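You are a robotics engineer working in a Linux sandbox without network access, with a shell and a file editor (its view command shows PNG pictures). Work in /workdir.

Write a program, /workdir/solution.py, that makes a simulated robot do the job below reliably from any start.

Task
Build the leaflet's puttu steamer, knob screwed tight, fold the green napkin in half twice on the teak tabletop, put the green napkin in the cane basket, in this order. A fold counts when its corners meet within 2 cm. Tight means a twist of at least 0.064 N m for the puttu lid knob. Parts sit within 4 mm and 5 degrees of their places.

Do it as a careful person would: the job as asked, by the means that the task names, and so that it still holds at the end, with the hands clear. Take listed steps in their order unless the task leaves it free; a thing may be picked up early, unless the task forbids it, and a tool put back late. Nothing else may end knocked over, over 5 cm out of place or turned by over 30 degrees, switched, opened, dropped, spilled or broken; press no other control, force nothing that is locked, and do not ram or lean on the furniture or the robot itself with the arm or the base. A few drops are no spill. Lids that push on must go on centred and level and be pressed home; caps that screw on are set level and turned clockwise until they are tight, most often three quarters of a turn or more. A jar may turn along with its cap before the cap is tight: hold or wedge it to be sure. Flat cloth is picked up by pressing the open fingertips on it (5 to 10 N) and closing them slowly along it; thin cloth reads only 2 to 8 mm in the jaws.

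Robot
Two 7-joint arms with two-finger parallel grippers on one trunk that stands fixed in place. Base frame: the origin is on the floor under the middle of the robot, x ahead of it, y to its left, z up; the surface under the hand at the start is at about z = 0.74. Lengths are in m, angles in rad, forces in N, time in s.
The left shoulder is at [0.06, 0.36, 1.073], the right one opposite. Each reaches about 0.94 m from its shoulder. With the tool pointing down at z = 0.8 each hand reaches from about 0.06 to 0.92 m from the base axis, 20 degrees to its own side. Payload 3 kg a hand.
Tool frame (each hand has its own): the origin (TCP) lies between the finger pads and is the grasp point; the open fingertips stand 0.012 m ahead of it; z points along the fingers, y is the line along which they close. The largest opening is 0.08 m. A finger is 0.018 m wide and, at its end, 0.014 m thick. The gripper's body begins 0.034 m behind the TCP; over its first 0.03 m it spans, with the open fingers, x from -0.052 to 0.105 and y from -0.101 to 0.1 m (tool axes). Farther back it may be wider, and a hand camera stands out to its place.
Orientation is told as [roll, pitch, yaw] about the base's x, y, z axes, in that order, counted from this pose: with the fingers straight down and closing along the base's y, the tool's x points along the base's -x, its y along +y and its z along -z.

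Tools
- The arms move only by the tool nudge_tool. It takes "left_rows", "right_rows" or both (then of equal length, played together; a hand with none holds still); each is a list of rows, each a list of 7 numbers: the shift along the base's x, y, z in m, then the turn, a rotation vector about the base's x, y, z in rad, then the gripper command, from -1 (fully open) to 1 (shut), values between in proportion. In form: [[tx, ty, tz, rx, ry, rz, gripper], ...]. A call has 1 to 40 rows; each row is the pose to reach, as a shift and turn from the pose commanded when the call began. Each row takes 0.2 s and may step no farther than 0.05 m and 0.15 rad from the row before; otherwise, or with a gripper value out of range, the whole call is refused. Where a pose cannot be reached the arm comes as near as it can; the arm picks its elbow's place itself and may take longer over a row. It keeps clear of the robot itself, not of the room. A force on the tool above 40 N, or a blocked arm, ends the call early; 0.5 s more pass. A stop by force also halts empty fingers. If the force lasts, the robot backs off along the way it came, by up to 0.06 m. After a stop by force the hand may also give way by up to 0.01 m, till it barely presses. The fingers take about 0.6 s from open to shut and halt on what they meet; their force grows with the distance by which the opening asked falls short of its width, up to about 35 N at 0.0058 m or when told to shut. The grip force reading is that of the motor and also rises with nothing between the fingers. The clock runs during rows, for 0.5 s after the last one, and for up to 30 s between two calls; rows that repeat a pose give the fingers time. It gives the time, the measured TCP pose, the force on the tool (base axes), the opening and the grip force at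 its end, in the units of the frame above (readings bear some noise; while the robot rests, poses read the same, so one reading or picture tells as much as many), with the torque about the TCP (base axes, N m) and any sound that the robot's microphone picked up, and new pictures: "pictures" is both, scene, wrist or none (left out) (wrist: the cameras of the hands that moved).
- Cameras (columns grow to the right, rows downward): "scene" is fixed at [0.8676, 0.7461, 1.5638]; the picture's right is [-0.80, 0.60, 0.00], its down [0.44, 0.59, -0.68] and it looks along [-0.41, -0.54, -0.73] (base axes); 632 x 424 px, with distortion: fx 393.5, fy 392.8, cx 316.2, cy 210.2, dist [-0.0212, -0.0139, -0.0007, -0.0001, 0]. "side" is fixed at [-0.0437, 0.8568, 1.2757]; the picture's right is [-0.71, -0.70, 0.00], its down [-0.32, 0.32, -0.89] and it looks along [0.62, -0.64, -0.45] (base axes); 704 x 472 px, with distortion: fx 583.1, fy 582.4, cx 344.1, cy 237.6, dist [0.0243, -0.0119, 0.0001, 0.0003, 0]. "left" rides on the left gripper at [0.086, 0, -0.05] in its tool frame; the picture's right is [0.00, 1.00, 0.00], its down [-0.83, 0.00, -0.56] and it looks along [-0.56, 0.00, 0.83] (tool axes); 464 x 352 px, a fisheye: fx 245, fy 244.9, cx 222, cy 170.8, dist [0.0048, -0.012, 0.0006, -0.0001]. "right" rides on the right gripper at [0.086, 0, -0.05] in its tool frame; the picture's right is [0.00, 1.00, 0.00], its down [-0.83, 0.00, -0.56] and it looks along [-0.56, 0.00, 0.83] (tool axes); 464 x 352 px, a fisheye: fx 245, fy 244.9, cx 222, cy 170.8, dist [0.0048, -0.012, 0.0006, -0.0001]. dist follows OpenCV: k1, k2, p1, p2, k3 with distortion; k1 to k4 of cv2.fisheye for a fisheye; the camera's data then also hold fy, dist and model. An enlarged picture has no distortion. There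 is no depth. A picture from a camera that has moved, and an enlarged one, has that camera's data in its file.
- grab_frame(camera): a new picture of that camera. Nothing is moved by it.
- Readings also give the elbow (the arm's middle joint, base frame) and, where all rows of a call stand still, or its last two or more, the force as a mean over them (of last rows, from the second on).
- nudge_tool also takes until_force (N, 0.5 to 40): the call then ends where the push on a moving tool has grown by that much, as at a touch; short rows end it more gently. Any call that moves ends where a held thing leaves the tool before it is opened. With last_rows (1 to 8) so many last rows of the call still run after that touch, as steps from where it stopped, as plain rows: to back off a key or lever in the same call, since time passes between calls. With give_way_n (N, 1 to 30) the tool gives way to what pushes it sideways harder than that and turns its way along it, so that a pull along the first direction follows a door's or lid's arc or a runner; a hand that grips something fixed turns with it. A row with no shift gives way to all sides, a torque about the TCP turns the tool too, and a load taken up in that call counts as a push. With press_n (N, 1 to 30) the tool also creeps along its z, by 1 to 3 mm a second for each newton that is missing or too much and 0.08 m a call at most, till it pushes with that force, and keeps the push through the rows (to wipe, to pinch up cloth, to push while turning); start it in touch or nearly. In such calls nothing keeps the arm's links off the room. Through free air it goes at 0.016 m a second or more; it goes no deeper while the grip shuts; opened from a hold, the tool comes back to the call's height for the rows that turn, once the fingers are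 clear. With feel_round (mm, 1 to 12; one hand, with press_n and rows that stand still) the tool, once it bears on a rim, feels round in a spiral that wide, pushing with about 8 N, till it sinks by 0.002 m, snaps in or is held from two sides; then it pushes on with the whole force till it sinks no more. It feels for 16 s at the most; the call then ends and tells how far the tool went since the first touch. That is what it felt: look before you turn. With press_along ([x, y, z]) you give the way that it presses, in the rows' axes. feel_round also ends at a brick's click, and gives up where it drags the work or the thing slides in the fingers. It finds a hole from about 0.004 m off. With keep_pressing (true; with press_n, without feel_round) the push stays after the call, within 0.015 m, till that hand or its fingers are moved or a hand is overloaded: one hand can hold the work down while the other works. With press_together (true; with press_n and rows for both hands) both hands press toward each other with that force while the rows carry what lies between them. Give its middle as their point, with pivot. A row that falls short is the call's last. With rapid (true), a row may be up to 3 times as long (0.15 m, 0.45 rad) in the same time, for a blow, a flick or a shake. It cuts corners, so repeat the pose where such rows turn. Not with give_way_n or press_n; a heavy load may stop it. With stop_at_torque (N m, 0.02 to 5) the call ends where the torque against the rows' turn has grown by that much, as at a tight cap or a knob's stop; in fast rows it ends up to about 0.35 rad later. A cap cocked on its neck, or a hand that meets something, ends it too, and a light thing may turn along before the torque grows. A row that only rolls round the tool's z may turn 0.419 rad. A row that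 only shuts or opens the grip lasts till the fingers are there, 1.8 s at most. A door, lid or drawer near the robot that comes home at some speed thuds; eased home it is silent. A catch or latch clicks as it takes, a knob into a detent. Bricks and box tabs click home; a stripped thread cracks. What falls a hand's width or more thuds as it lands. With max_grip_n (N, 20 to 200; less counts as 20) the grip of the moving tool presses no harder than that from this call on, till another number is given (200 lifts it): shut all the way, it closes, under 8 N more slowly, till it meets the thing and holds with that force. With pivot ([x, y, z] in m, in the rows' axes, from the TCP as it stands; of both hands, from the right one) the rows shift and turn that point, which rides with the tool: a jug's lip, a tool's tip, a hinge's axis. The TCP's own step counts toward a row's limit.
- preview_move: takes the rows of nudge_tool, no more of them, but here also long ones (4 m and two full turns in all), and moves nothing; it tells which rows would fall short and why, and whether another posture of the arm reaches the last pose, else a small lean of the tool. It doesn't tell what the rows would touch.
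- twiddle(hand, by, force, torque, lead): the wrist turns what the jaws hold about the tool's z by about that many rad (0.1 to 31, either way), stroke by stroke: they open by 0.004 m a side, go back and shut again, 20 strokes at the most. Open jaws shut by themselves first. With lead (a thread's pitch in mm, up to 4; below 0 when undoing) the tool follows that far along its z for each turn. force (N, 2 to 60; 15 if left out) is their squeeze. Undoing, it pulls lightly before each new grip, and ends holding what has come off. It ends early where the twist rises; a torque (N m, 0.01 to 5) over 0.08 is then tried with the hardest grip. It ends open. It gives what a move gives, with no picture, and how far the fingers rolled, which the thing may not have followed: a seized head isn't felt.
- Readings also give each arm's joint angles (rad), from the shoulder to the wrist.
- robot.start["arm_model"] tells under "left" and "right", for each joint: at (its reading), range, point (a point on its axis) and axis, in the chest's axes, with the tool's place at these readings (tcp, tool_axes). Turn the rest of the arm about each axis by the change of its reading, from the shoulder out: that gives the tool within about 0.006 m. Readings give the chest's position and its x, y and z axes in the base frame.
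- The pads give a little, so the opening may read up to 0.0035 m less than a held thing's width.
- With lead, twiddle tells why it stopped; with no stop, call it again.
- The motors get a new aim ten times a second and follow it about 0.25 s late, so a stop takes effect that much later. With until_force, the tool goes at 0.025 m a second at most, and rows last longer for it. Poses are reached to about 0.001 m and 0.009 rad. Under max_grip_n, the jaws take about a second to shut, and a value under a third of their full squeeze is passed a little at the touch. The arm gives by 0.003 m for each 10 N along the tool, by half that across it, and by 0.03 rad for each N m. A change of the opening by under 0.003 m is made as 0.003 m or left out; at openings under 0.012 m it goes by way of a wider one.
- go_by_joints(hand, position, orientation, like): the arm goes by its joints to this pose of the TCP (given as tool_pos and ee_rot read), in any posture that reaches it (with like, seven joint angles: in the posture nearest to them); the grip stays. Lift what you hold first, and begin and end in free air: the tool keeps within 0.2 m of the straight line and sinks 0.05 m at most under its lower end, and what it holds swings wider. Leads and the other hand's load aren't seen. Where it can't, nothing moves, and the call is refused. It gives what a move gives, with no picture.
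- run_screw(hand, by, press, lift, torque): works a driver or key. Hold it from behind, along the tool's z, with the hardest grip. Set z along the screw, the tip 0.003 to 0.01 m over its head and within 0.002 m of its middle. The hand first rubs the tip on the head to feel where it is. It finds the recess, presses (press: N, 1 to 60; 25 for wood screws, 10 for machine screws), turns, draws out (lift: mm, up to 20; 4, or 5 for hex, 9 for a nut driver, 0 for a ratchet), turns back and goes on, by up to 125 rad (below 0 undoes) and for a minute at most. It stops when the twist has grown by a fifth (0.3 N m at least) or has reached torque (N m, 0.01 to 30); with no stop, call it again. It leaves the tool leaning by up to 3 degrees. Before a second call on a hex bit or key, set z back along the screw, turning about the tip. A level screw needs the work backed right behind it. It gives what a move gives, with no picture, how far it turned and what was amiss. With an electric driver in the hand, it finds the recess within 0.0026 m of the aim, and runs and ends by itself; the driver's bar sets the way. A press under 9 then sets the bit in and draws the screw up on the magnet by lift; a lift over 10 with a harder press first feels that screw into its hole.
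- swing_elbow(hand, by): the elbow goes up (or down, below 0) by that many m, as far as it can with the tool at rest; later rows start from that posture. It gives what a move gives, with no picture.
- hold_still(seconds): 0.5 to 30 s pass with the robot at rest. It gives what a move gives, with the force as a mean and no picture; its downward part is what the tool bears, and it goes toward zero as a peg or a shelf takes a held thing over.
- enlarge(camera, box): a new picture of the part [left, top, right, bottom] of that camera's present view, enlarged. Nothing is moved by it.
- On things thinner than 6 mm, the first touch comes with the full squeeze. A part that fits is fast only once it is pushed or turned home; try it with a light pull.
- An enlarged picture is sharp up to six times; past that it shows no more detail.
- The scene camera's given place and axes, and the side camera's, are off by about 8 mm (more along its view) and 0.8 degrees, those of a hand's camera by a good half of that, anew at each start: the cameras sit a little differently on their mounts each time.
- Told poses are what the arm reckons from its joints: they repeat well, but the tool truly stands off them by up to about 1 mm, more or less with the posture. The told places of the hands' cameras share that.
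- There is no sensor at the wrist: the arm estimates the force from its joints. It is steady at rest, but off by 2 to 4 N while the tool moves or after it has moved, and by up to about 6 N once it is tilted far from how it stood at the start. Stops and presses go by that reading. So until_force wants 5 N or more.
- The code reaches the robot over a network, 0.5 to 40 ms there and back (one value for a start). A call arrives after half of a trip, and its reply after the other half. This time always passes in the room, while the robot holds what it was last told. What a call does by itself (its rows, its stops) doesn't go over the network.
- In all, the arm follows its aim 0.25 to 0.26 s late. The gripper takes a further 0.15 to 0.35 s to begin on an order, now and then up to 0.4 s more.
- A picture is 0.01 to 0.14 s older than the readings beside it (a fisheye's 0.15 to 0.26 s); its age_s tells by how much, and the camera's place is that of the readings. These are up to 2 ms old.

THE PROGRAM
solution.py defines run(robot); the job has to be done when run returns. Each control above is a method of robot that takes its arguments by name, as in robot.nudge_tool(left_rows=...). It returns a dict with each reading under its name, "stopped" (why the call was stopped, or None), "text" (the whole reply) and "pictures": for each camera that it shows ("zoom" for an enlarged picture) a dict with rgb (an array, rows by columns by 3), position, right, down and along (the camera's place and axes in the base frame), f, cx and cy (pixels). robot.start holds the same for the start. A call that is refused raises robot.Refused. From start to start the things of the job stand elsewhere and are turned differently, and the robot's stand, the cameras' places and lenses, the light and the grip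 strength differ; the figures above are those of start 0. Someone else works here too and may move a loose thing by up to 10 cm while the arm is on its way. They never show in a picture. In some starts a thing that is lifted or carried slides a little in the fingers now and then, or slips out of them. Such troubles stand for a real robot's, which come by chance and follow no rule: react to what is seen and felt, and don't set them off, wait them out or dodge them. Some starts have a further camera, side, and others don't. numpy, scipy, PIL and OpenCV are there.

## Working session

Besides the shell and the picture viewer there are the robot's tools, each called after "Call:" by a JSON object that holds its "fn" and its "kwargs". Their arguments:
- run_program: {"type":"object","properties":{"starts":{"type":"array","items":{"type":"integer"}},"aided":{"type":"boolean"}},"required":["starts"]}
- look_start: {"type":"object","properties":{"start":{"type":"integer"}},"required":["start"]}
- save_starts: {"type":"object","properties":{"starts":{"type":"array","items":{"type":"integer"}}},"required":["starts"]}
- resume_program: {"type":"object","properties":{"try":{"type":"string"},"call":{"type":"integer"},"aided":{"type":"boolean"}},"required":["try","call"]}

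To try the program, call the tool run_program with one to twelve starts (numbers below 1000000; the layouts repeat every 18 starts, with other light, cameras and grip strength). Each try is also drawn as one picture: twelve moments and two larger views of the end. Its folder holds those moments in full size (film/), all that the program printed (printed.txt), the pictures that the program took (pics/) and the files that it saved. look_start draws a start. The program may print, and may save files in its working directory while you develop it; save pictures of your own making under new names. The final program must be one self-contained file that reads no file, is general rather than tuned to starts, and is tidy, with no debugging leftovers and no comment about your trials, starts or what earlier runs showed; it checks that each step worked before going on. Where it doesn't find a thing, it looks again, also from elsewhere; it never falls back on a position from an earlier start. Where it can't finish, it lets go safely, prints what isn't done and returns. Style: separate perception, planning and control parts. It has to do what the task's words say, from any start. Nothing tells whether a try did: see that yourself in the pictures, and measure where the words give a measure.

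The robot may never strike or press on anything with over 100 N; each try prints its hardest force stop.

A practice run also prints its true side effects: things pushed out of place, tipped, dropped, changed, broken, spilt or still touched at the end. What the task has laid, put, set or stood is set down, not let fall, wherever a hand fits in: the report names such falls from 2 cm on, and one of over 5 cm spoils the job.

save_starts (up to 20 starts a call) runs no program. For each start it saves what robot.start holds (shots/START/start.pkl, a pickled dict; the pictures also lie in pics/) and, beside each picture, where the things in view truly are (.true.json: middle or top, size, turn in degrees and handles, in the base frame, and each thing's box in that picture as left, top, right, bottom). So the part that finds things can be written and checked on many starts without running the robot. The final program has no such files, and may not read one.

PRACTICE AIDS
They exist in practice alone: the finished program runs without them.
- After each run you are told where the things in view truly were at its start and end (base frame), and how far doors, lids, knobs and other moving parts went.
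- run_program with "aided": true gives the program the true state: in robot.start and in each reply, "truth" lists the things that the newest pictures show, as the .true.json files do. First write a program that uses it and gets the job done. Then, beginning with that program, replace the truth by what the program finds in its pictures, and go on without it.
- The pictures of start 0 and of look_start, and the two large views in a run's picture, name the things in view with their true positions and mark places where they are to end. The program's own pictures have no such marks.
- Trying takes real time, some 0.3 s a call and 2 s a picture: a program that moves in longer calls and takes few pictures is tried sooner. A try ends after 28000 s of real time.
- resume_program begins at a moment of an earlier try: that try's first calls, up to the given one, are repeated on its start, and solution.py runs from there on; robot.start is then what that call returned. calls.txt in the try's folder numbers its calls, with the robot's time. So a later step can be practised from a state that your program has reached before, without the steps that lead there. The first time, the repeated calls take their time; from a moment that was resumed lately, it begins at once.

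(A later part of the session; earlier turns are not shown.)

```bash
cd /workdir && cat src/44_grasps.py && ls runs | tail -15 && cat runs/039_start5/log.txt | head -40; cat runs/039_start5/calls.txt | sed -n 15,45p
```

```text
# ---------------------------------------------------------------------------
# Planning: gripping and carrying the steamer's parts
# ---------------------------------------------------------------------------

BUILDER = LOOKER
STANDOFF = 0.06
SETTING_PITCHES = (-0.4, 0.68)
SEAT_HEIGHTS = {POT: 0.0, NOZZLE: 0.091, CUP: 0.117, SIEVE: 0.140, LID: 0.173, KNOB: 0.203}


@dataclass(frozen=True, eq=False)
class Grip:
    """A way to hold a part.

    `straight` is the tool's pose in the part's frame before it is pitched about the line on which the pads bear,
    which lies `depth` ahead of the TCP. The openings are those to come with, to ask for, and then to expect.
    """
    part: Part
    straight: Pose
    ready: float
    asked: float
    width: float
    depth: float = 0.006
    pitch: float = 0.0

    @property
    def tool(self):
        R = turn(vec(0, self.pitch, 0))
        return self.straight @ Pose((UP - R @ UP) * self.depth, R)

    @property
    def leftover_tilt(self):
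        """How far from upright the part is when it is set down, since the gripper must stay off the table."""
        return abs(self.pitch - np.clip(self.pitch, *SETTING_PITCHES))

    def turned(self, yaw, pitch=0.0):
        return replace(self, straight=frame(np.zeros(3), yaw) @ self.straight, pitch=pitch)


def axial_grip(part, height, *openings):
    return Grip(part, Pose(UP * height, FINGERS_DOWN), *openings)


AXIAL_GRIPS = {grip.part: grip for grip in (
    axial_grip(POT, 0.082, 0.012, FULL_OPENING, 0.038), axial_grip(NOZZLE, 0.040, 0.042, 0.0, 0.017),
    axial_grip(CUP, 0.050, 0.024, FULL_OPENING, 0.039), axial_grip(SIEVE, 0.028, 0.036, 0.0, 0.0123),
    axial_grip(LID, 0.0355, 0.038, 0.0, 0.0145), axial_grip(KNOB, 0.018, 0.046, 0.0, 0.0224, 0.0085))}
RIM_GRIPS = [Grip(CUP, Pose(vec(0.0415, 0, 0.058), turn(vec(0, 0.23, 0)) @ pointing_down(side * np.pi / 2)), 0.026, 0.0, 0.003, 0.003) for side in (-1, 1)]
MOST_PITCH = {POT: 0.2, NOZZLE: 0.4, CUP: 0.4, SIEVE: 0.4, LID: 0.2, KNOB: np.pi}


def backed(pose, distance=STANDOFF):
    return pose.shifted(-distance * pose.axis)


def all_grips(part):
    steps = int(MOST_PITCH[part] / 0.1 + 0.5)
    grips = [AXIAL_GRIPS[part].turned(yaw, 0.1 * step) for yaw in ALL_ROUND for step in range(-steps, steps + 1)]
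    if part is CUP:
        grips += [grip.turned(yaw, pitch) for grip in RIM_GRIPS for yaw in ALL_ROUND[3:-2] for pitch in (-0.4, -0.2, 0, 0.2, 0.4, 0.6)]
    return grips


def grasp_ease(space, poses, opening):
    """The ease of tool poses that are reached and left along the fingers, and the joint angles at them."""
    ease, joints = space.lone_ease(BUILDER, poses, opening)
    far_ease, far_joints = space.lone_ease(BUILDER, [backed(pose) for pose in poses], opening)
    return np.where(np.abs(joints - far_joints).max(axis=1) < 1, np.minimum(ease, far_ease), -1.0), joints


def plan_pick(space, part, pose, joints):
    """The grip by which the part, lying anyhow, can best be taken to be set down upright or nearer to upright."""
    grips = [grip for grip in all_grips(part) if (pose @ grip.tool).axis[2] < -0.45]
    if not grips:
        raise StepFailed(f"the {part.name} lies so that it cannot be gripped")
    tools = [pose @ grip.tool for grip in grips]
    ease, angles = grasp_ease(space, tools, max(grip.ready for grip in grips))
    merit = ease - 0.03 * np.abs(angles - joints).max(axis=1)
    for i in np.flatnonzero(ease > 0):
        fingertips = tools[i] @ np.array(list(itertools.product((-0.009, 0.009), (grips[i].ready / 2 + 0.014) * np.linspace(-1, 1, 5), [FINGERTIP])))
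        room = min((fingertips[:, 2] - space.room.floor(fingertips)).min() + 0.001,
                   hand_clearance([grips[i].tool], hand_boxes(grips[i].ready)[4:], part.surface)[0] - 0.002)
        merit[i] += min(room / 0.006, 1) - 5 * grips[i].leftover_tilt - 0.8 * abs(grips[i].pitch) if room > 0 else -np.inf
    merit[ease <= 0] = -np.inf
    if not np.isfinite(merit.max()):
        raise StepFailed(f"the hand has no room to take the {part.name}")
    return grips[np.argmax(merit)]


def stands_firm(room, part, pose):
    """Whether the part stands upright and well clear of the board's edge."""
    clear = room.on_board(pose.p, -0.012) or not room.on_board(pose.p, part.body.profile[0, 0] + 0.006)
    return clear and angle_between(pose.axis, UP) < 0.3 and abs(room.rise(pose.p)) < 0.01 and room.is_open_table(pose.p, 0.02)


def plan_centring(space, part, pose, joints):
    """Two grips a quarter turn apart, which between them draw the upright part onto the tool's axis; None without room."""
    grips = [AXIAL_GRIPS[part].turned(yaw) for yaw in ALL_ROUND]
    ease, angles = grasp_ease(space, [pose @ grip.tool for grip in grips], grips[0].ready)
    arcs = [(first + way * np.arange(7)) % len(grips) for first in range(len(grips)) for way in (1, -1)]
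    arcs = [arc for arc in arcs if ease[arc].min() > 0.15 and np.abs(np.diff(angles[arc], axis=0)).max() < 1]
    if not arcs:
        return None
    arc = max(arcs, key=lambda arc: ease[arc].min() - 0.1 * np.abs(angles[arc[0]] - joints).max())
    return grips[arc[0]], grips[arc[-1]]


def level_spots(space, part):
    """Free, level spots for the part on and about the board, with a merit for each and its distance from other things."""
    room = space.room
    x, y = (grid.ravel() for grid in np.meshgrid(room.front + np.arange(0.1, 0.36, 0.01), room.board.p[1] + np.arange(-0.16, 0.34, 0.01)))
    spots = np.c_[x, y, np.zeros(len(x))]
    spots[:, 2] = room.floor(spots)
    reach = norm((spots - space.arms[BUILDER].shoulder)[:, :2])
    apart = cKDTree(np.r_[space.points, room.napkin][:, :2]).query(spots[:, :2])[0]
    margin = max(part.radius, 0.05)
    even = room.on_board(spots, -margin) | ~room.on_board(spots, margin + 0.008)
    merit = np.min([(apart - part.radius - 0.008) / (0.14 - 1.2 * part.radius), (reach - 0.33) / 0.08, (0.72 - reach) / 0.1, np.ones(len(spots))], axis=0)
    usable = even & room.is_open_table(spots, 0.09) & (merit > 0)
    if not usable.any():
        raise StepFailed(f"there is no free place for the {part.name}")
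    return spots[usable], merit[usable], apart[usable]


def building_site(space):
    """A spot for the steamer that leaves room to take each part and, later, to fold the napkin."""
    spots, merit, apart = level_spots(space, POT)
    return spots[np.argmax(merit + 3 * (spots[:, 1] - space.room.board.p[1]).clip(None, 0.2) + apart)]


def free_spot(space, part, near):
    spots, merit, _ = level_spots(space, part)
    return spots[np.argmax(merit - norm(spots - near))]


def settings(grip, spot):
    """The tool poses that set the held part down on the spot, as upright as may be."""
    tools = [frame(np.zeros(3), yaw) @ replace(grip, pitch=np.clip(grip.pitch, *SETTING_PITCHES)).tool for yaw in ALL_ROUND]
    parts = [tool @ grip.tool.inverse() for tool in tools]
    lowest = (parts[0] @ grip.part.surface)[:, 2].min()
    return [tool.shifted(spot - at_height(part @ (UP * grip.part.height / 2), lowest)) for tool, part in zip(tools, parts)]


def carrying_path(space, grip, start, goal, sweep, extra):
    """Up from the start, across and round by sweep, and down to over the goal, with extra height over what is needed."""
    unswept = Pose(goal.p, turn(-UP * sweep) @ goal.R)
    count = int(max(abs(sweep) / 0.4, norm(turn_vector(unswept.R @ start.R.T)) / 0.3, norm(level(goal.p - start.p)) / 0.08)) + 1
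    poses = [start.blend(unswept, share).nudged(np.r_[0, 0, 0, UP * sweep * share]) for share in np.linspace(0, 1, count + 1)]
    cargo = np.concatenate([(grip.tool.inverse() @ grip.part.surface) @ pose.R.T for pose in poses])
    off_track = cKDTree(np.linspace(start.p, goal.p, 40)[:, :2]).query(space.points[:, :2])[0]
    under_cargo, under_hand = (space.points[off_track < reach, 2].max(initial=TABLE + BOARD.size[2]) for reach in (norm(cargo[:, :2]).max() + 0.02, 0.125))
    height = extra + max(under_cargo - cargo[:, 2].min() + 0.022, under_hand - 0.012, start.p[2] + 0.03, goal.p[2] + 0.03)
    path = [space.lifted(BUILDER, pose, height) for pose in poses]
    return [start.raised(0.025), *path, goal.raised(min(height - goal.p[2], 0.07))]


def plan_transfer(space, grip, start, goals):
    """The easiest of the goals for the tool, and the path by which to carry the held part to over it."""
    arm = space.arms[BUILDER]
    ease, joints = grasp_ease(space, goals, grip.width if grip.asked else grip.width + 0.012)
    sweeps = arm.yaw(joints) - arm.yaw(arm.solve([start])[0])
    ranked = [i for i in np.argsort(0.15 * np.abs(sweeps) - ease) if ease[i] > 0]
    for i, extra in itertools.product(ranked[:8], (0.0, 0.04, 0.08)):
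        path = carrying_path(space, grip, start, goals[i], sweeps[i], extra)
        if space.path_ease({BUILDER: path}, grip.width) > 0:
            return goals[i], path
    raise StepFailed(f"there is no way to carry the {grip.part.name} to its place")


036_start9
037_start9
038_start9
039_start12
039_start13
039_start17
039_start37
039_start39
039_start40
039_start46
039_start5
039_start51
039_start52
039_start8
039_start9
mount [-3.2025 -0.1277  3.9983  1.215   4.2069 -3.6594] front 0.394
   survey pot err [ 2.8 -2.1 -2.1] tilt 5/0 true [0.574, 0.43, 0.799] 26.0
   survey nozzle err [ 4.3  1.9 -1.6] tilt 1/0 true [0.416, 0.428, 0.772] 41.0
   survey cup err [ 1.3  1.5 -2.8] tilt 0/0 true [0.506, 0.624, 0.781] 25.0
   survey sieve err [ 2.7  4.7 -0.7] tilt 4/0 true [0.715, 0.513, 0.764] -10.0
   survey lid err [ 0.9  2.6 -0. ] tilt 1/0 true [0.68, 0.638, 0.77] -54.0
   survey knob err [5.2 3.2 2.7] tilt 27/0 true [0.445, 0.526, 0.759] 91.0
   inspect v4-5 #21 t30.3 pot err [ 2.5  2.9 -0.5] tilt 1/0 true [0.574, 0.43, 0.799] 26.0
   close pot pitch 0.0 0.0196 0.038
PRINT Building the steamer: the pot is not in the fingers.
   inspect v6-7 #36 t57.3 pot err [ 1.5  2.7 -0.7] tilt 1/0 true [0.575, 0.43, 0.799] 26.0
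   close pot pitch 0.0 0.0196 0.038
PRINT Building the steamer: the pot is not in the fingers.
   inspect v8-9 #51 t84.2 pot err [ 1.3  3.8 -1.5] tilt 1/0 true [0.577, 0.43, 0.799] 26.0
   close pot pitch 0.0 0.0222 0.038
PRINT Building the steamer: the pot is not in the fingers.
   inspect v10-11 #66 t112.6 pot err [ 3.7  3.7 -1.3] tilt 3/0 true [0.578, 0.431, 0.799] 27.0
   close pot pitch 0.0 0.0178 0.038
PRINT Building the steamer: the pot is not in the fingers.
   inspect v12-13 #81 t139.3 pot err [ 2.   3.2 -0.7] tilt 1/0 true [0.579, 0.431, 0.799] 27.0
   close pot pitch 0.0 0.0216 0.038
PRINT Building the steamer: the pot is not in the fingers.
   inspect v14-15 #96 t166.1 pot err [ 3.4  3.4 -1.4] tilt 3/0 true [0.581, 0.432, 0.799] 27.0
   close pot pitch 0.0 0.018 0.038
PRINT Building the steamer: the pot is not in the fingers.
   inspect v16-17 #111 t193.7 pot err [ 2.   3.6 -2.5] tilt 2/0 true [0.582, 0.433, 0.799] 27.0
   close pot pitch 0.0 0.0168 0.038
PRINT Building the steamer: the pot is not in the fingers.
   inspect v18-19 #127 t222.1 pot err [ 2.1  3.6 -1.2] tilt 1/0 true [0.582, 0.433, 0.799] 27.0
   close pot pitch 0.0 0.0176 0.038
PRINT Building the steamer: the pot is not in the fingers.
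Traceback (most recent call last):
  File "solution.py", line 2371, in run
    try: B.build()
         ~~~~~~~^^
  File "solution.py", line 2116, in build
    self.stand_pot() if part is POT else self.add(part)
    ~~~~~~~~~~~~~~^^
  File "solution.py", line 2025, in stand_pot
    self.relocate(POT, self.pilot.locate(POT), site)
15 20.1 s enlarge
16 26.0 s nudge_tool
17 27.0 s hold_still
18 27.0 s enlarge
19 29.3 s nudge_tool
20 30.3 s hold_still
21 30.3 s enlarge
22 31.6 s nudge_tool
23 33.3 s nudge_tool
24 34.0 s nudge_tool
25 36.3 s nudge_tool
26 47.0 s nudge_tool
27 48.0 s nudge_tool
28 49.3 s nudge_tool
29 50.4 s nudge_tool
30 52.1 s nudge_tool
31 53.0 s nudge_tool
32 54.0 s hold_still
33 54.0 s enlarge
34 56.2 s nudge_tool
35 57.3 s hold_still
36 57.3 s enlarge
37 58.5 s nudge_tool
38 60.2 s nudge_tool
39 60.9 s nudge_tool
40 63.2 s nudge_tool
41 74.0 s nudge_tool
42 74.9 s nudge_tool
43 76.2 s nudge_tool
44 77.3 s nudge_tool
45 79.0 s nudge_tool
```

```bash
cd /workdir && cat src/00_geometry.py src/40_kinematics.py src/42_clearance.py
```

```text
"""Build the puttu steamer, fold the green napkin twice and lay it in the cane basket.

The file has three parts: perception (pictures to places), planning (places to
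hand poses) and control (hand poses to robot calls, each step checked).
"""
import functools
import itertools
import re
from dataclasses import dataclass, field, replace

import cv2
import numpy as np
from scipy import ndimage, signal
from scipy.spatial import cKDTree
from scipy.spatial.transform import Rotation

HANDS = ("left", "right")
UP = np.array([0.0, 0.0, 1.0])
FINGERS_DOWN = np.diag([-1.0, 1.0, -1.0])
FULL_OPENING = 0.08
FINGERTIP = 0.012


class StepFailed(Exception):
    """A step could not be carried out or did not pass its check."""


def other(hand):
    return "right" if hand == "left" else "left"


def vec(*values):
    return np.array(values, dtype=float)


def norm(v):
    return np.linalg.norm(v, axis=-1)


def unit(v):
    v = np.asarray(v, dtype=float)
    return v / np.maximum(norm(v), 1e-12)[..., None]


def level(v):
    """The horizontal part of a vector."""
    return vec(v[0], v[1], 0.0)


def at_height(p, z):
    return vec(p[0], p[1], z)


def heading(v):
    return float(np.arctan2(v[1], v[0]))


def toward(angle):
    return vec(np.cos(angle), np.sin(angle), 0.0)


def wrap(angle):
    return (angle + np.pi) % (2 * np.pi) - np.pi


def angle_between(a, b):
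    return float(np.arccos(np.clip(unit(a) @ unit(b), -1.0, 1.0)))


def frame(origin, angle):
    """The level pose whose x axis has the given heading."""
    return Pose(origin, turn(UP * angle))


def turn(rotation_vector):
    return Rotation.from_rotvec(rotation_vector).as_matrix()


def turn_vector(matrix):
    return Rotation.from_matrix(matrix).as_rotvec()


def turn_onto(a, b):
    """The smallest rotation that takes direction a to direction b."""
    axis = np.cross(a, b)
    if norm(axis) < 1e-9:
        axis = np.cross(a, vec(0.6, 0.48, 0.64))
    return turn(unit(axis) * angle_between(a, b))


def pointing_down(yaw=0.0, lean=(0.0, 0.0)):
    """Tool axes with the fingers down, turned by yaw; the fingertips swing toward lean (rad)."""
    return turn(vec(lean[1], -lean[0], 0.0)) @ turn(UP * yaw) @ FINGERS_DOWN


@dataclass(frozen=True)
class Pose:
    p: np.ndarray
    R: np.ndarray

    def __matmul__(self, local):
        if isinstance(local, Pose):
            return Pose(self.p + self.R @ local.p, self.R @ local.R)
        return self.p + np.asarray(local) @ self.R.T

    def inverse(self):
        return Pose(-self.R.T @ self.p, self.R.T)

    def shifted(self, shift):
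        return Pose(self.p + shift, self.R)

    def raised(self, height):
        return self.shifted(UP * height)

    def nudged(self, change):
        """Shifted by change[:3] and turned about its own origin by change[3:]."""
        return Pose(self.p + change[:3], turn(change[3:]) @ self.R)

    def blend(self, goal, share):
        return self.nudged(share * np.r_[goal.p - self.p, turn_vector(goal.R @ self.R.T)])

    @property
    def axis(self):
        return self.R[:, 2]


# ---------------------------------------------------------------------------
# Planning: reach
# ---------------------------------------------------------------------------

class ArmModel:
    """Forward and inverse kinematics of one arm, for many poses at once."""

    def __init__(self, model, chest):
        self.reference = np.array(model["at"])
        self.low, self.high = np.array(model["range"]).T
        self.points = chest @ np.array(model["point"])
        self.axes = unit(np.array(model["axis"]) @ chest.R.T)
        self.tool = chest @ Pose(np.array(model["tcp"]), Rotation.from_matrix(np.array(model["tool_axes"]).T).as_matrix())
        self.shoulder = self.points[0]
        self.handed = np.sign(self.axes[0, 2])

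    def azimuth(self, point):
        return heading(point - self.shoulder)

    def forward(self, joints):
        """Tool places, tool axes, and the joints' points and axes for rows of joint angles."""
        count = len(joints)
        R, p = np.tile(np.eye(3), (count, 1, 1)), np.zeros((count, 3))
        points, axes = np.empty((count, 7, 3)), np.empty((count, 7, 3))
        for j in range(7):
            points[:, j], axes[:, j] = R @ self.points[j] + p, R @ self.axes[j]
            R = R @ turn(np.outer(joints[:, j] - self.reference[j], self.axes[j]))
            p = points[:, j] - R @ self.points[j]
        return R @ self.tool.p + p, R @ self.tool.R, points, axes

    def solve(self, poses):
        """Elbow-up joint angles for the poses, and how far each keeps from the joints' ends (rad)."""
        goal_p, goal_R = np.array([q.p for q in poses]), np.array([q.R for q in poses])
        wrist = goal_p - 0.2 * goal_R[:, :, 2] - self.shoulder
        azimuth = np.arctan2(wrist[:, 1], wrist[:, 0])
        yaw = np.arctan2(-goal_R[:, 1, 0] - goal_R[:, 0, 1], goal_R[:, 1, 1] - goal_R[:, 0, 0])
        middle = (self.low + self.high) / 2
        joints = np.tile(vec(0, 0.4, 0, 2.0, 0, 0.75, 0), (len(poses), 1))
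        joints[:, 0] = self.handed * azimuth
        joints[:, 6] = middle[6] + wrap(self.handed * (azimuth - yaw) - middle[6])
        for step in range(30):
            p, R, points, axes = self.forward(joints)
            error = np.c_[goal_p - p, 0.3 * turn_vector(goal_R @ R.transpose(0, 2, 1))]
            J = np.concatenate([np.cross(axes, p[:, None] - points), 0.3 * axes], axis=2)
            J[:, 2] *= 0.0 if step < 22 else 0.5
            change = (J @ np.linalg.solve(J.transpose(0, 2, 1) @ J + 3e-4 * np.eye(6), error[..., None]))[..., 0]
            change *= np.minimum(1.0, 0.4 / np.maximum(np.abs(change).max(axis=1), 1e-9))[:, None]
            joints = np.clip(joints + change, self.low, self.high)
        room = np.minimum(joints - self.low, self.high - joints)
        room[:, 3] = np.minimum(self.high[3] - joints[:, 3], (joints[:, 3] - 0.55) / 2)
        return joints, np.where(norm(error) < 0.002, room.min(axis=1), -norm(error))

    def yaw(self, joints):
        """About how far the tool is turned round the vertical, counting whole turns."""
        return self.handed * (joints[..., 0] - joints[..., 6])


# ---------------------------------------------------------------------------
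# Planning: room for the hand and the arm
# ---------------------------------------------------------------------------

ARM_BALLS = 8


def hand_boxes(opening):
    """The gripper as boxes (low corner, high corner) in the tool frame; the four of the fingers come first."""
    half = opening / 2
    boxes = []
    for side in (-1, 1):
        boxes.append([(-0.009, side * half, -0.008), (0.009, side * (half + 0.014), FINGERTIP)])
        boxes.append([(-0.011, side * half, -0.034), (0.011, side * (half + 0.027), -0.008)])
    boxes += [[(-0.03, -0.102, -0.11), (0.03, 0.102, -0.034)], [(-0.053, -0.04, -0.11), (0.107, 0.04, -0.034)],
              [(-0.06, -0.06, -0.25), (0.06, 0.06, -0.11)]]
    return np.sort(np.array(boxes), axis=1)


def hand_clearance(poses, boxes, points, most=0.03):
    """For each pose, the least distance from the boxes to the points."""
    room = np.full(len(poses), most)
    middles, halves = boxes.mean(axis=1).astype(np.float32), (np.diff(boxes, axis=1)[:, 0] / 2).astype(np.float32)
    for i, pose in enumerate(poses):
        local = ((points - pose.p) @ pose.R).astype(np.float32)
        local = local[((local > boxes[:, 0].min(axis=0) - most) & (local < boxes[:, 1].max(axis=0) + most)).all(axis=1)]
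        if len(local):
            outside = np.abs(local[:, None] - middles) - halves
            room[i] = min(most, (norm(np.maximum(outside, 0)) + np.minimum(outside.max(axis=2), 0)).min())
    return room


def arm_balls(arm, joints):
    """The arm from the elbow to the fingers as balls, the hand's last: centres for each row of joint angles, and radii."""
    p, R, points, axes = arm.forward(joints)
    elbow, wrist, side = points[:, 3], points[:, 4], axes[:, 5]
    balls = [(wrist + share * (elbow - wrist), 0.075) for share in (0.25, 0.5, 0.75, 1.0)]
    balls += [(wrist + way * side, 0.062) for way in (-0.05, 0.05)]
    balls += [(p + R @ vec(*place), radius) for *place, radius in (
        (0, 0, -0.24, 0.055), (0, 0, -0.18, 0.055), (0, 0.035, -0.125, 0.05), (0, -0.035, -0.125, 0.05),
        (0, 0, -0.07, 0.038), (0, 0.07, -0.07, 0.038), (0, -0.07, -0.07, 0.038), (0.086, 0, -0.055, 0.026),
        (0, 0.03, -0.012, 0.022), (0, -0.03, -0.012, 0.022))]
    return np.stack([centre for centre, _ in balls], axis=1), np.array([radius for _, radius in balls])


def gap_between(first, second):
    """The least gap between two sets of balls, row by row."""
    (a, a_radii), (b, b_radii) = first, second
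    return (norm(a[:, :, None] - b[:, None]) - a_radii[:, None] - b_radii).min(axis=(1, 2))


class Space:
    """Judges hand poses by their ease: 1 where there is room to spare, below 0 where the pose cannot be taken."""

    def __init__(self, arms, room, without=()):
        self.arms, self.room = arms, room
        self.points = room.obstacles(without)
        self.tree = cKDTree(self.points)

    def parked(self, hand):
        return Pose(vec(0.4, 0.55, 1.13) if hand == "left" else vec(0.38, self.room.ends[0] + 0.18, 1.05), pointing_down())

    def hand_room(self, poses, opening, most=0.03):
        boxes = hand_boxes(opening)
        corners = np.array([corner for box in boxes[4:] for corner in itertools.product(*box.T)])
        corners = np.array([pose @ corners for pose in poses])
        to_room = np.minimum(corners[..., 2] - self.room.floor(corners), self.room.to_walls(corners) - 0.02).min(axis=1)
        return np.minimum(hand_clearance(poses, boxes, self.points, most), to_room)

    def arm_room(self, hand, joints):
        centres, radii = arm_balls(self.arms[hand], joints)
        to_things = np.minimum(self.tree.query(centres, distance_upper_bound=0.15)[0], centres[..., 2] - TABLE)
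        return (np.minimum(self.room.to_walls(centres), to_things) - radii)[:, :ARM_BALLS].min(axis=1)

    def ease(self, hand, poses, opening, berth=0.012):
        """The ease of each pose, and the joint angles for it."""
        joints, margin = self.arms[hand].solve(poses)
        ease = np.minimum((margin - 0.02) / 0.15, self.arm_room(hand, joints) / 0.03).clip(None, 1)
        open_ones = np.flatnonzero(ease > 0)
        if len(open_ones):
            room = self.hand_room([poses[i] for i in open_ones], opening, berth + 0.002)
            ease[open_ones] = np.minimum(ease[open_ones], (room - 0.002) / berth)
        return ease, joints

    def mutual_ease(self, joints, most=1):
        """The ease that the two arms leave each other, for rows of joint angles {hand: rows}."""
        return ((gap_between(*(arm_balls(self.arms[hand], joints[hand]) for hand in HANDS)) + 0.04) / 0.05).clip(None, most)

    def lone_ease(self, hand, poses, opening, berth=0.012):
        """As ease, while the other hand is parked."""
        ease, joints = self.ease(hand, poses, opening, berth)
        idle = self.arms[other(hand)].solve([self.parked(other(hand))])[0]
        return np.minimum(ease, 2 * self.mutual_ease({hand: joints, other(hand): idle}, 2) - 2), joints

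    def path_ease(self, paths, opening):
        """The least ease along the paths {hand: poses}, which are to be followed without a change of posture."""
        solved = {hand: (self.ease if len(paths) == 2 else self.lone_ease)(hand, path, opening) for hand, path in paths.items()}
        joints = {hand: rows for hand, (_, rows) in solved.items()}
        if max(np.abs(np.diff(rows, axis=0)).max() for rows in joints.values()) > 1.5:
            return -1.0
        return min([ease.min() for ease, _ in solved.values()] + ([self.mutual_ease(joints).min()] if len(paths) == 2 else []))

    def relaxed(self, hand, pose, least_lean=0.0):
        """The pose leaned so that the wrist is within easy reach and before the shelf; the higher the hand, the more it may lean."""
        shoulder = self.arms[hand].shoulder
        outward = level(pose.p - shoulder)
        wrist = shoulder + unit(outward) * np.clip(norm(outward), 0.36, 0.7 - 0.35 * max(0.0, pose.p[2] - 1.0))
        if pose.p[2] > SHELF_UNDERSIDE - 0.42:
            wrist[0] = min(wrist[0], self.room.front + SHELF_SETBACK - 0.14)
        lean = level(pose.p - wrist) / 0.22
        most = np.clip(4 * (pose.p[2] - TABLE - 0.04), least_lean, 0.55)
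        return pose.nudged(np.r_[0, 0, 0, np.cross(unit(lean), UP) * min(norm(lean), most)])

    def lifted(self, hand, pose, height):
        """The pose raised to at least that height, and kept off the shoulder, where the arm could not fold enough."""
        rise = max(0.0, height - pose.p[2])
        outward = level(pose.p - 0.2 * pose.axis - self.arms[hand].shoulder)
        return pose.shifted(UP * rise + unit(outward) * np.clip(0.33 - norm(outward), 0, rise / 2))

    def is_short_way(self, hand, start, goal, joints):
        """Whether the hand can go straight to a near goal with room to spare, and the arm's posture has not strayed."""
        if norm(goal.p - start.p) > 0.2 or norm(turn_vector(goal.R @ start.R.T)) > 2.2:
            return False
        ease, angles = self.lone_ease(hand, [start.blend(goal, share) for share in np.linspace(0, 1, 12)], FULL_OPENING, 0.02)
        return ease[1:-1].min() > 0.5 and np.abs(np.diff(np.r_[[joints], angles], axis=0)).max() < 0.4

    def route(self, hand, start, goal, opening):
        """The lowest poses over start and goal between which the arm can swing by its joints."""
        arm, routes = self.arms[hand], []
        for height in np.arange(0.88, 1.2, 0.06):
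            ends = [self.lifted(hand, pose, height) for pose in (start, goal)]
            joints, margins = arm.solve(ends)
            between = np.linspace(*joints, 14)[1:-1]
            poses = [Pose(p, R) for p, R in zip(*arm.forward(between)[:2])]
            room = min(self.arm_room(hand, between).min(), self.hand_room(poses, opening, 0.05).min())
            routes.append((min(room, 0.04) - (margins[1] < 0) - 0.5 * (margins[0] < 0), ends))
            if routes[-1][0] >= 0.04:
                break
        return max(routes, key=lambda route: route[0])[1]


# ---------------------------------------------------------------------------
# Planning: where to look from
# ---------------------------------------------------------------------------

LOOKER = "left"
ALL_ROUND = np.arange(24) * np.pi / 12
CAMERA_MOUNT = vec(0.086, 0.0, -0.05)
CAMERA_SLANT = np.radians(34.2)


def viewpoint(point, distance, yaw, elevation, above_axis=0.2):
    """The tool pose from which the hand camera sees the point a little above its axis, clear of the fingers."""
    R = turn(UP * yaw) @ turn(vec(0, elevation - np.pi / 2 + CAMERA_SLANT - above_axis, 0)) @ FINGERS_DOWN
    sight = vec(-np.sin(CAMERA_SLANT - above_axis), 0, np.cos(CAMERA_SLANT - above_axis))
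    return Pose(point - R @ (distance * sight + CAMERA_MOUNT), R)


def sight_angles(tool, points):
    """The angles (to the right, downward) at which the hand camera sees the points."""
    local = (tool.inverse() @ points - CAMERA_MOUNT) @ turn(vec(0, -CAMERA_SLANT, 0))
    off_axis = np.arctan2(norm(local[:, :2]), local[:, 2])
    return unit(local[:, 1::-1] * (1, -1)) * off_axis[:, None]


def share_in_sight(tool, points):
    right, down = sight_angles(tool, points).T
    return np.mean((np.abs(right) < 0.85) & (down > -0.67) & (down < 0.28))


def plan_look(space, joints, points, distances, elevations, yaws):
    """The easiest pose from which the looking hand sees the points; joints are its present angles."""
    middle = (points.min(axis=0) + points.max(axis=0)) / 2
    options = list(itertools.product(enumerate(distances), enumerate(elevations), yaws))
    poses = [viewpoint(middle, distance, yaw, elevation) for (_, distance), (_, elevation), yaw in options]
    ease, angles = space.lone_ease(LOOKER, poses, FULL_OPENING, 0.025)
    ranks = np.array([first + second for (first, _), (second, _), _ in options])
    shown = np.array([share_in_sight(pose, points) for pose in poses])
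    score = np.where(ease > 0, np.minimum(ease, 0.7) + 3 * shown - 0.1 * ranks - 0.03 * np.abs(angles - joints).max(axis=1), -np.inf)
    if not np.isfinite(score.max()):
        raise StepFailed(f"there is no place from which to look at {np.round(middle, 2)}")
    return poses[np.argmax(score)]
```

```bash
cd /workdir; grep -n "def move_pot" -A22 tmp/c_common.py; sed -n 1,146p src/20_shapes.py
```

```text
11:def move_pot(P):
12-    g=P.rig; R=P.room; L='left'; site=building_site(P.space()); S=P.space([POT]); pot=R.parts[POT]; log('site',site,'board',R.board.p)
13-    ys=ALL_ROUND; a=[Pose(pot.p+UP*.082,pointing_down(y)) for y in ys]; b=[Pose(site+UP*.082,pointing_down(y)) for y in ys]
14-    ea,eb=S.ease(L,a,.05)[0],S.ease(L,b,.05)[0]; i=np.argmax(np.minimum(ea,eb)); log('ease',ea[i],eb[i])
15-    g.jaws([L],.01); P.travel(L,a[i].raised(.06)); g.move(L,a[i],speed=.08); g.jaws([L],.03,.04,.05,.08)
16-    g.move(L,a[i].raised(.15)); g.move(L,at:=b[i].raised(.15)); g.move(L,b[i].raised(.015)); g.follow({L:[b[i].raised(-.015)]},until_force=6)
17-    g.jaws([L],.015); g.move(L,b[i].raised(.12)); g.jaws([L],.08)
18-    c=Pose(site,np.eye(3)); R.parts[POT]=c
19-SH={'n':0,'tag':'a'}
20-_look=Folder.look
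21-def look(F):
22-    N=_look(F); SH['n']+=1; name=SH['name']='n%02d%s'%(SH['n'],SH['tag']); SH['N']=N
23-    keep(name,F.view); cd(name); cv2.imwrite(name+'.png',draw_nap(N,F.view,TRUTH))
24-    log(name,'share %.2f flat %.2f'%(N.share,N.flatness),'call',F.rig.ncall,'t',F.rig.readings['time'],'real %.0f'%(time.time()-T0),'rect',bounding_rectangle(N.outline)[1]); return N
25-Folder.look=look
26-_co=Folder.carry_out
27-def carry_out(F,C):
28-    name=SH['name']; H=C.hang; im=draw_nap(SH['N'],F.view,TRUTH,[q.p for q in H.pinches]); fl=(H.pinches[0].R[:,0]@(H.pinches[0].p-SH['N'].middle))<0
29-    log(' PLAN',name,'n',len(H.pinches),'span %.3f'%H.span,'flip',fl,'lean',H.lean,'end',C.end.p,'ang %.0f sweep %.0f'%(np.degrees(heading(C.end.R[:,0])),np.degrees(C.sweep)),{h[0]:(i,int(np.sign(y))) for h,(i,y) in C.grips.items()})
30-    cv2.putText(im,'%s %.0f'%('FLIP' if fl else 'unfl',np.degrees(heading(C.end.R[:,0]))),(90,im.shape[0]-8),0,.8,(255,255,255),2); cv2.imwrite(name+'.png',im)
31-    try: _co(F,C)
32-    except StepFailed as e: log(' FAILED',e); raise
33-Folder.carry_out=carry_out
# ---------------------------------------------------------------------------
# Perception: models of the things
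# ---------------------------------------------------------------------------

def ring(radius, height, count):
    angles = np.linspace(0, 2 * np.pi, count, endpoint=False)
    return np.c_[radius * np.cos(angles), radius * np.sin(angles), np.full(count, height)]


def subdivided(line, spacing):
    """Points along a polyline, with the direction of the line at each."""
    pieces = [(a + share * (b - a), unit(b - a)) for a, b in itertools.pairwise(line)
              for count in [int(norm(b - a) / spacing) + 1] for share in (np.arange(count) + 0.5) / count]
    return np.array(pieces).transpose(1, 0, 2)


@dataclass(frozen=True, eq=False)
class Turned:
    """A solid of revolution about z: its profile (radius, height) from the foot up, and its sharp rims."""
    profile: np.ndarray
    rims: np.ndarray
    is_vessel: bool

    def surface(self):
        closed = np.r_[[(0, self.profile[0, 1])], self.profile, [(0, self.profile[-1, 1])]][:-1 if self.is_vessel else None]
        outline = np.r_[self.profile, subdivided(closed, 0.008)[0]]
        return np.concatenate([ring(r, z, int(2 * np.pi * r / 0.006) + 6) for r, z in outline])

    def contains(self, points, margin=0.0):
        radii, heights = self.profile.T
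        radius = np.interp(points[..., 2], heights + 1e-7 * np.arange(len(heights)), radii)
        return (norm(points[..., :2]) < radius + margin) & (np.abs(points[..., 2] - heights[[0, -1]].mean()) < np.ptp(heights) / 2 + margin)

    def flanks(self):
        return subdivided(self.profile, 0.003)

    def contour(self, eye):
        """Points and tangents of the rims and of the flanks where they turn away from the eye."""
        rims = np.concatenate([ring(r, z, int(1200 * r) + 10) for r, z in self.rims])
        places, slopes = self.flanks
        cosines = (places[:, 0] + slopes[:, 0] * (eye[2] - places[:, 1]) / np.maximum(slopes[:, 1], 1e-6)) / (norm(eye[:2]) + 1e-9)
        limb = np.abs(cosines) < 0.97
        points, tangents = [rims], [unit(np.cross(UP, rims))]
        for side in (-1, 1):
            angles = heading(eye) + side * np.arccos(cosines[limb])
            for result, (radial, axial) in ((points, places[limb].T), (tangents, slopes[limb].T)):
                result.append(np.c_[radial * np.cos(angles), radial * np.sin(angles), axial])
        return np.concatenate(points), np.concatenate(tangents)


@dataclass(frozen=True, eq=False)
class Part:
    """A part of the steamer. Its frame has the origin in the middle of the foot, z up the axis and x along the handle."""
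    name: str
    body: Turned
    side_tilt: float
    handle: Turned = None

    @property
    def height(self):
        return self.body.profile[-1, 1]

    @property
    def radius(self):
        return self.body.profile[:, 0].max()

    @property
    def solids(self):
        return [(Pose(np.zeros(3), np.eye(3)), self.body)] + [(HANDLE_FRAME, self.handle)] * (self.handle is not None)

    def surface(self):
        return np.concatenate([place @ solid.surface for place, solid in self.solids])

    def contains(self, points, margin=0.0):
        return np.any([solid.contains(place.inverse() @ points, margin) for place, solid in self.solids], axis=0)

    def hides(self, points, eye):
        rays = points[:, None] + unit(eye - points)[:, None] * np.geomspace(0.002, 0.16, 24)[:, None]
        return self.contains(rays, -0.0006).any(axis=1)

    def contour(self, eye):
        pieces = [(place @ points, tangents @ place.R.T) for place, solid in self.solids
                  for points, tangents in [solid.contour(place.inverse() @ eye)]]
        points, tangents = map(np.concatenate, zip(*pieces))
        shown = ~self.hides(points, eye)
        return points[shown], tangents[shown]

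    def contrast(self, steps):
        return np.hypot(0.5 * steps[..., BRIGHTNESS], steps[..., WARMTH])


@dataclass(frozen=True, eq=False)
class Slab:
    """A yellowish box on the table, with its origin in the middle of its underside."""
    name: str
    size: np.ndarray

    @property
    def corners(self):
        return np.array([(1, 1, 2), (-1, 1, 2), (-1, -1, 2), (1, -1, 2), (1, 1, 2)]) * self.size / 2

    def covers(self, points, margin=0.0):
        return (np.abs(points[..., :2]) < self.size[:2] / 2 + margin).all(axis=-1)

    def contour(self, eye):
        """The upper edges of the sides that face away from the eye."""
        points, tangents = subdivided(self.corners, 0.008)
        straight = norm(points[:, None] - self.corners).min(axis=1) > 0.03
        shown = straight & ((np.cross(tangents, UP) * (eye - points)).sum(axis=1) < 0)
        return points[shown], tangents[shown]

    def contrast(self, steps):
        return np.maximum(2 * steps[..., YELLOWNESS] - 2 * np.abs(steps[..., WARMTH]), 0)


def millimetres(*rows):
    return np.array(rows, dtype=float) / 1000


def turned(profile, rims, is_vessel=False):
    return Turned(millimetres(*profile), millimetres(*rims), is_vessel)


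HANDLE_FRAME = Pose(vec(0, 0, 0.048), turn(vec(0, np.pi / 2, 0)))
POT = Part("pot", turned([(48, 0), (56.5, 10), (57.5, 45), (52, 58), (35.5, 78), (35.5, 98)], [(35.3, 98)], True), np.radians(90))
NOZZLE = Part("nozzle", turned([(32, 0), (32, 8), (40, 8), (40, 10), (9, 22), (9, 41), (5, 44)], [(40, 10), (4.5, 44)]),
              np.radians(136))
CUP = Part("cup", turned([(22, 0), (22, 2), (13.8, 8.5), (13.8, 16), (24, 18), (36.5, 34), (43, 62)], [(42.7, 62), (22, 1)], True),
           np.radians(68), turned([(7, 45), (7, 92)], [(7, 92)]))
SIEVE = Part("sieve", turned([(21, 0), (21, 3), (4.5, 3), (4.5, 12), (6.5, 12), (6.5, 28)], [(21, 3), (6, 28)]), np.radians(120))
LID = Part("lid", turned([(37.5, 0), (37.5, 6), (45, 6), (45, 9), (36, 14.5), (20, 20.5), (7.2, 22), (7.2, 30), (2.5, 30), (2.5, 40)],
                         [(45, 9), (7.2, 30)]), np.radians(144))
KNOB = Part("knob", turned([(9.5, 0), (11.5, 3), (11.5, 16), (9.5, 19)], [(11.5, 16), (11.5, 3)]), np.radians(90))
PARTS = (POT, NOZZLE, CUP, SIEVE, LID, KNOB)

TABLE = 0.74
BOARD = Slab("board", vec(0.34, 0.26, 0.01))
BASKET = Slab("basket", vec(0.25, 0.25, 0.035))
BASKET_FLOOR = 0.005
LEAFLET_WIDTH, LEAFLET_DEPTH, LEAFLET_HEIGHT = 0.42, 0.193, 0.265
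TABLE_DEPTH, SHELF_SETBACK, SHELF_UNDERSIDE = 0.78, 0.52, 1.35
```

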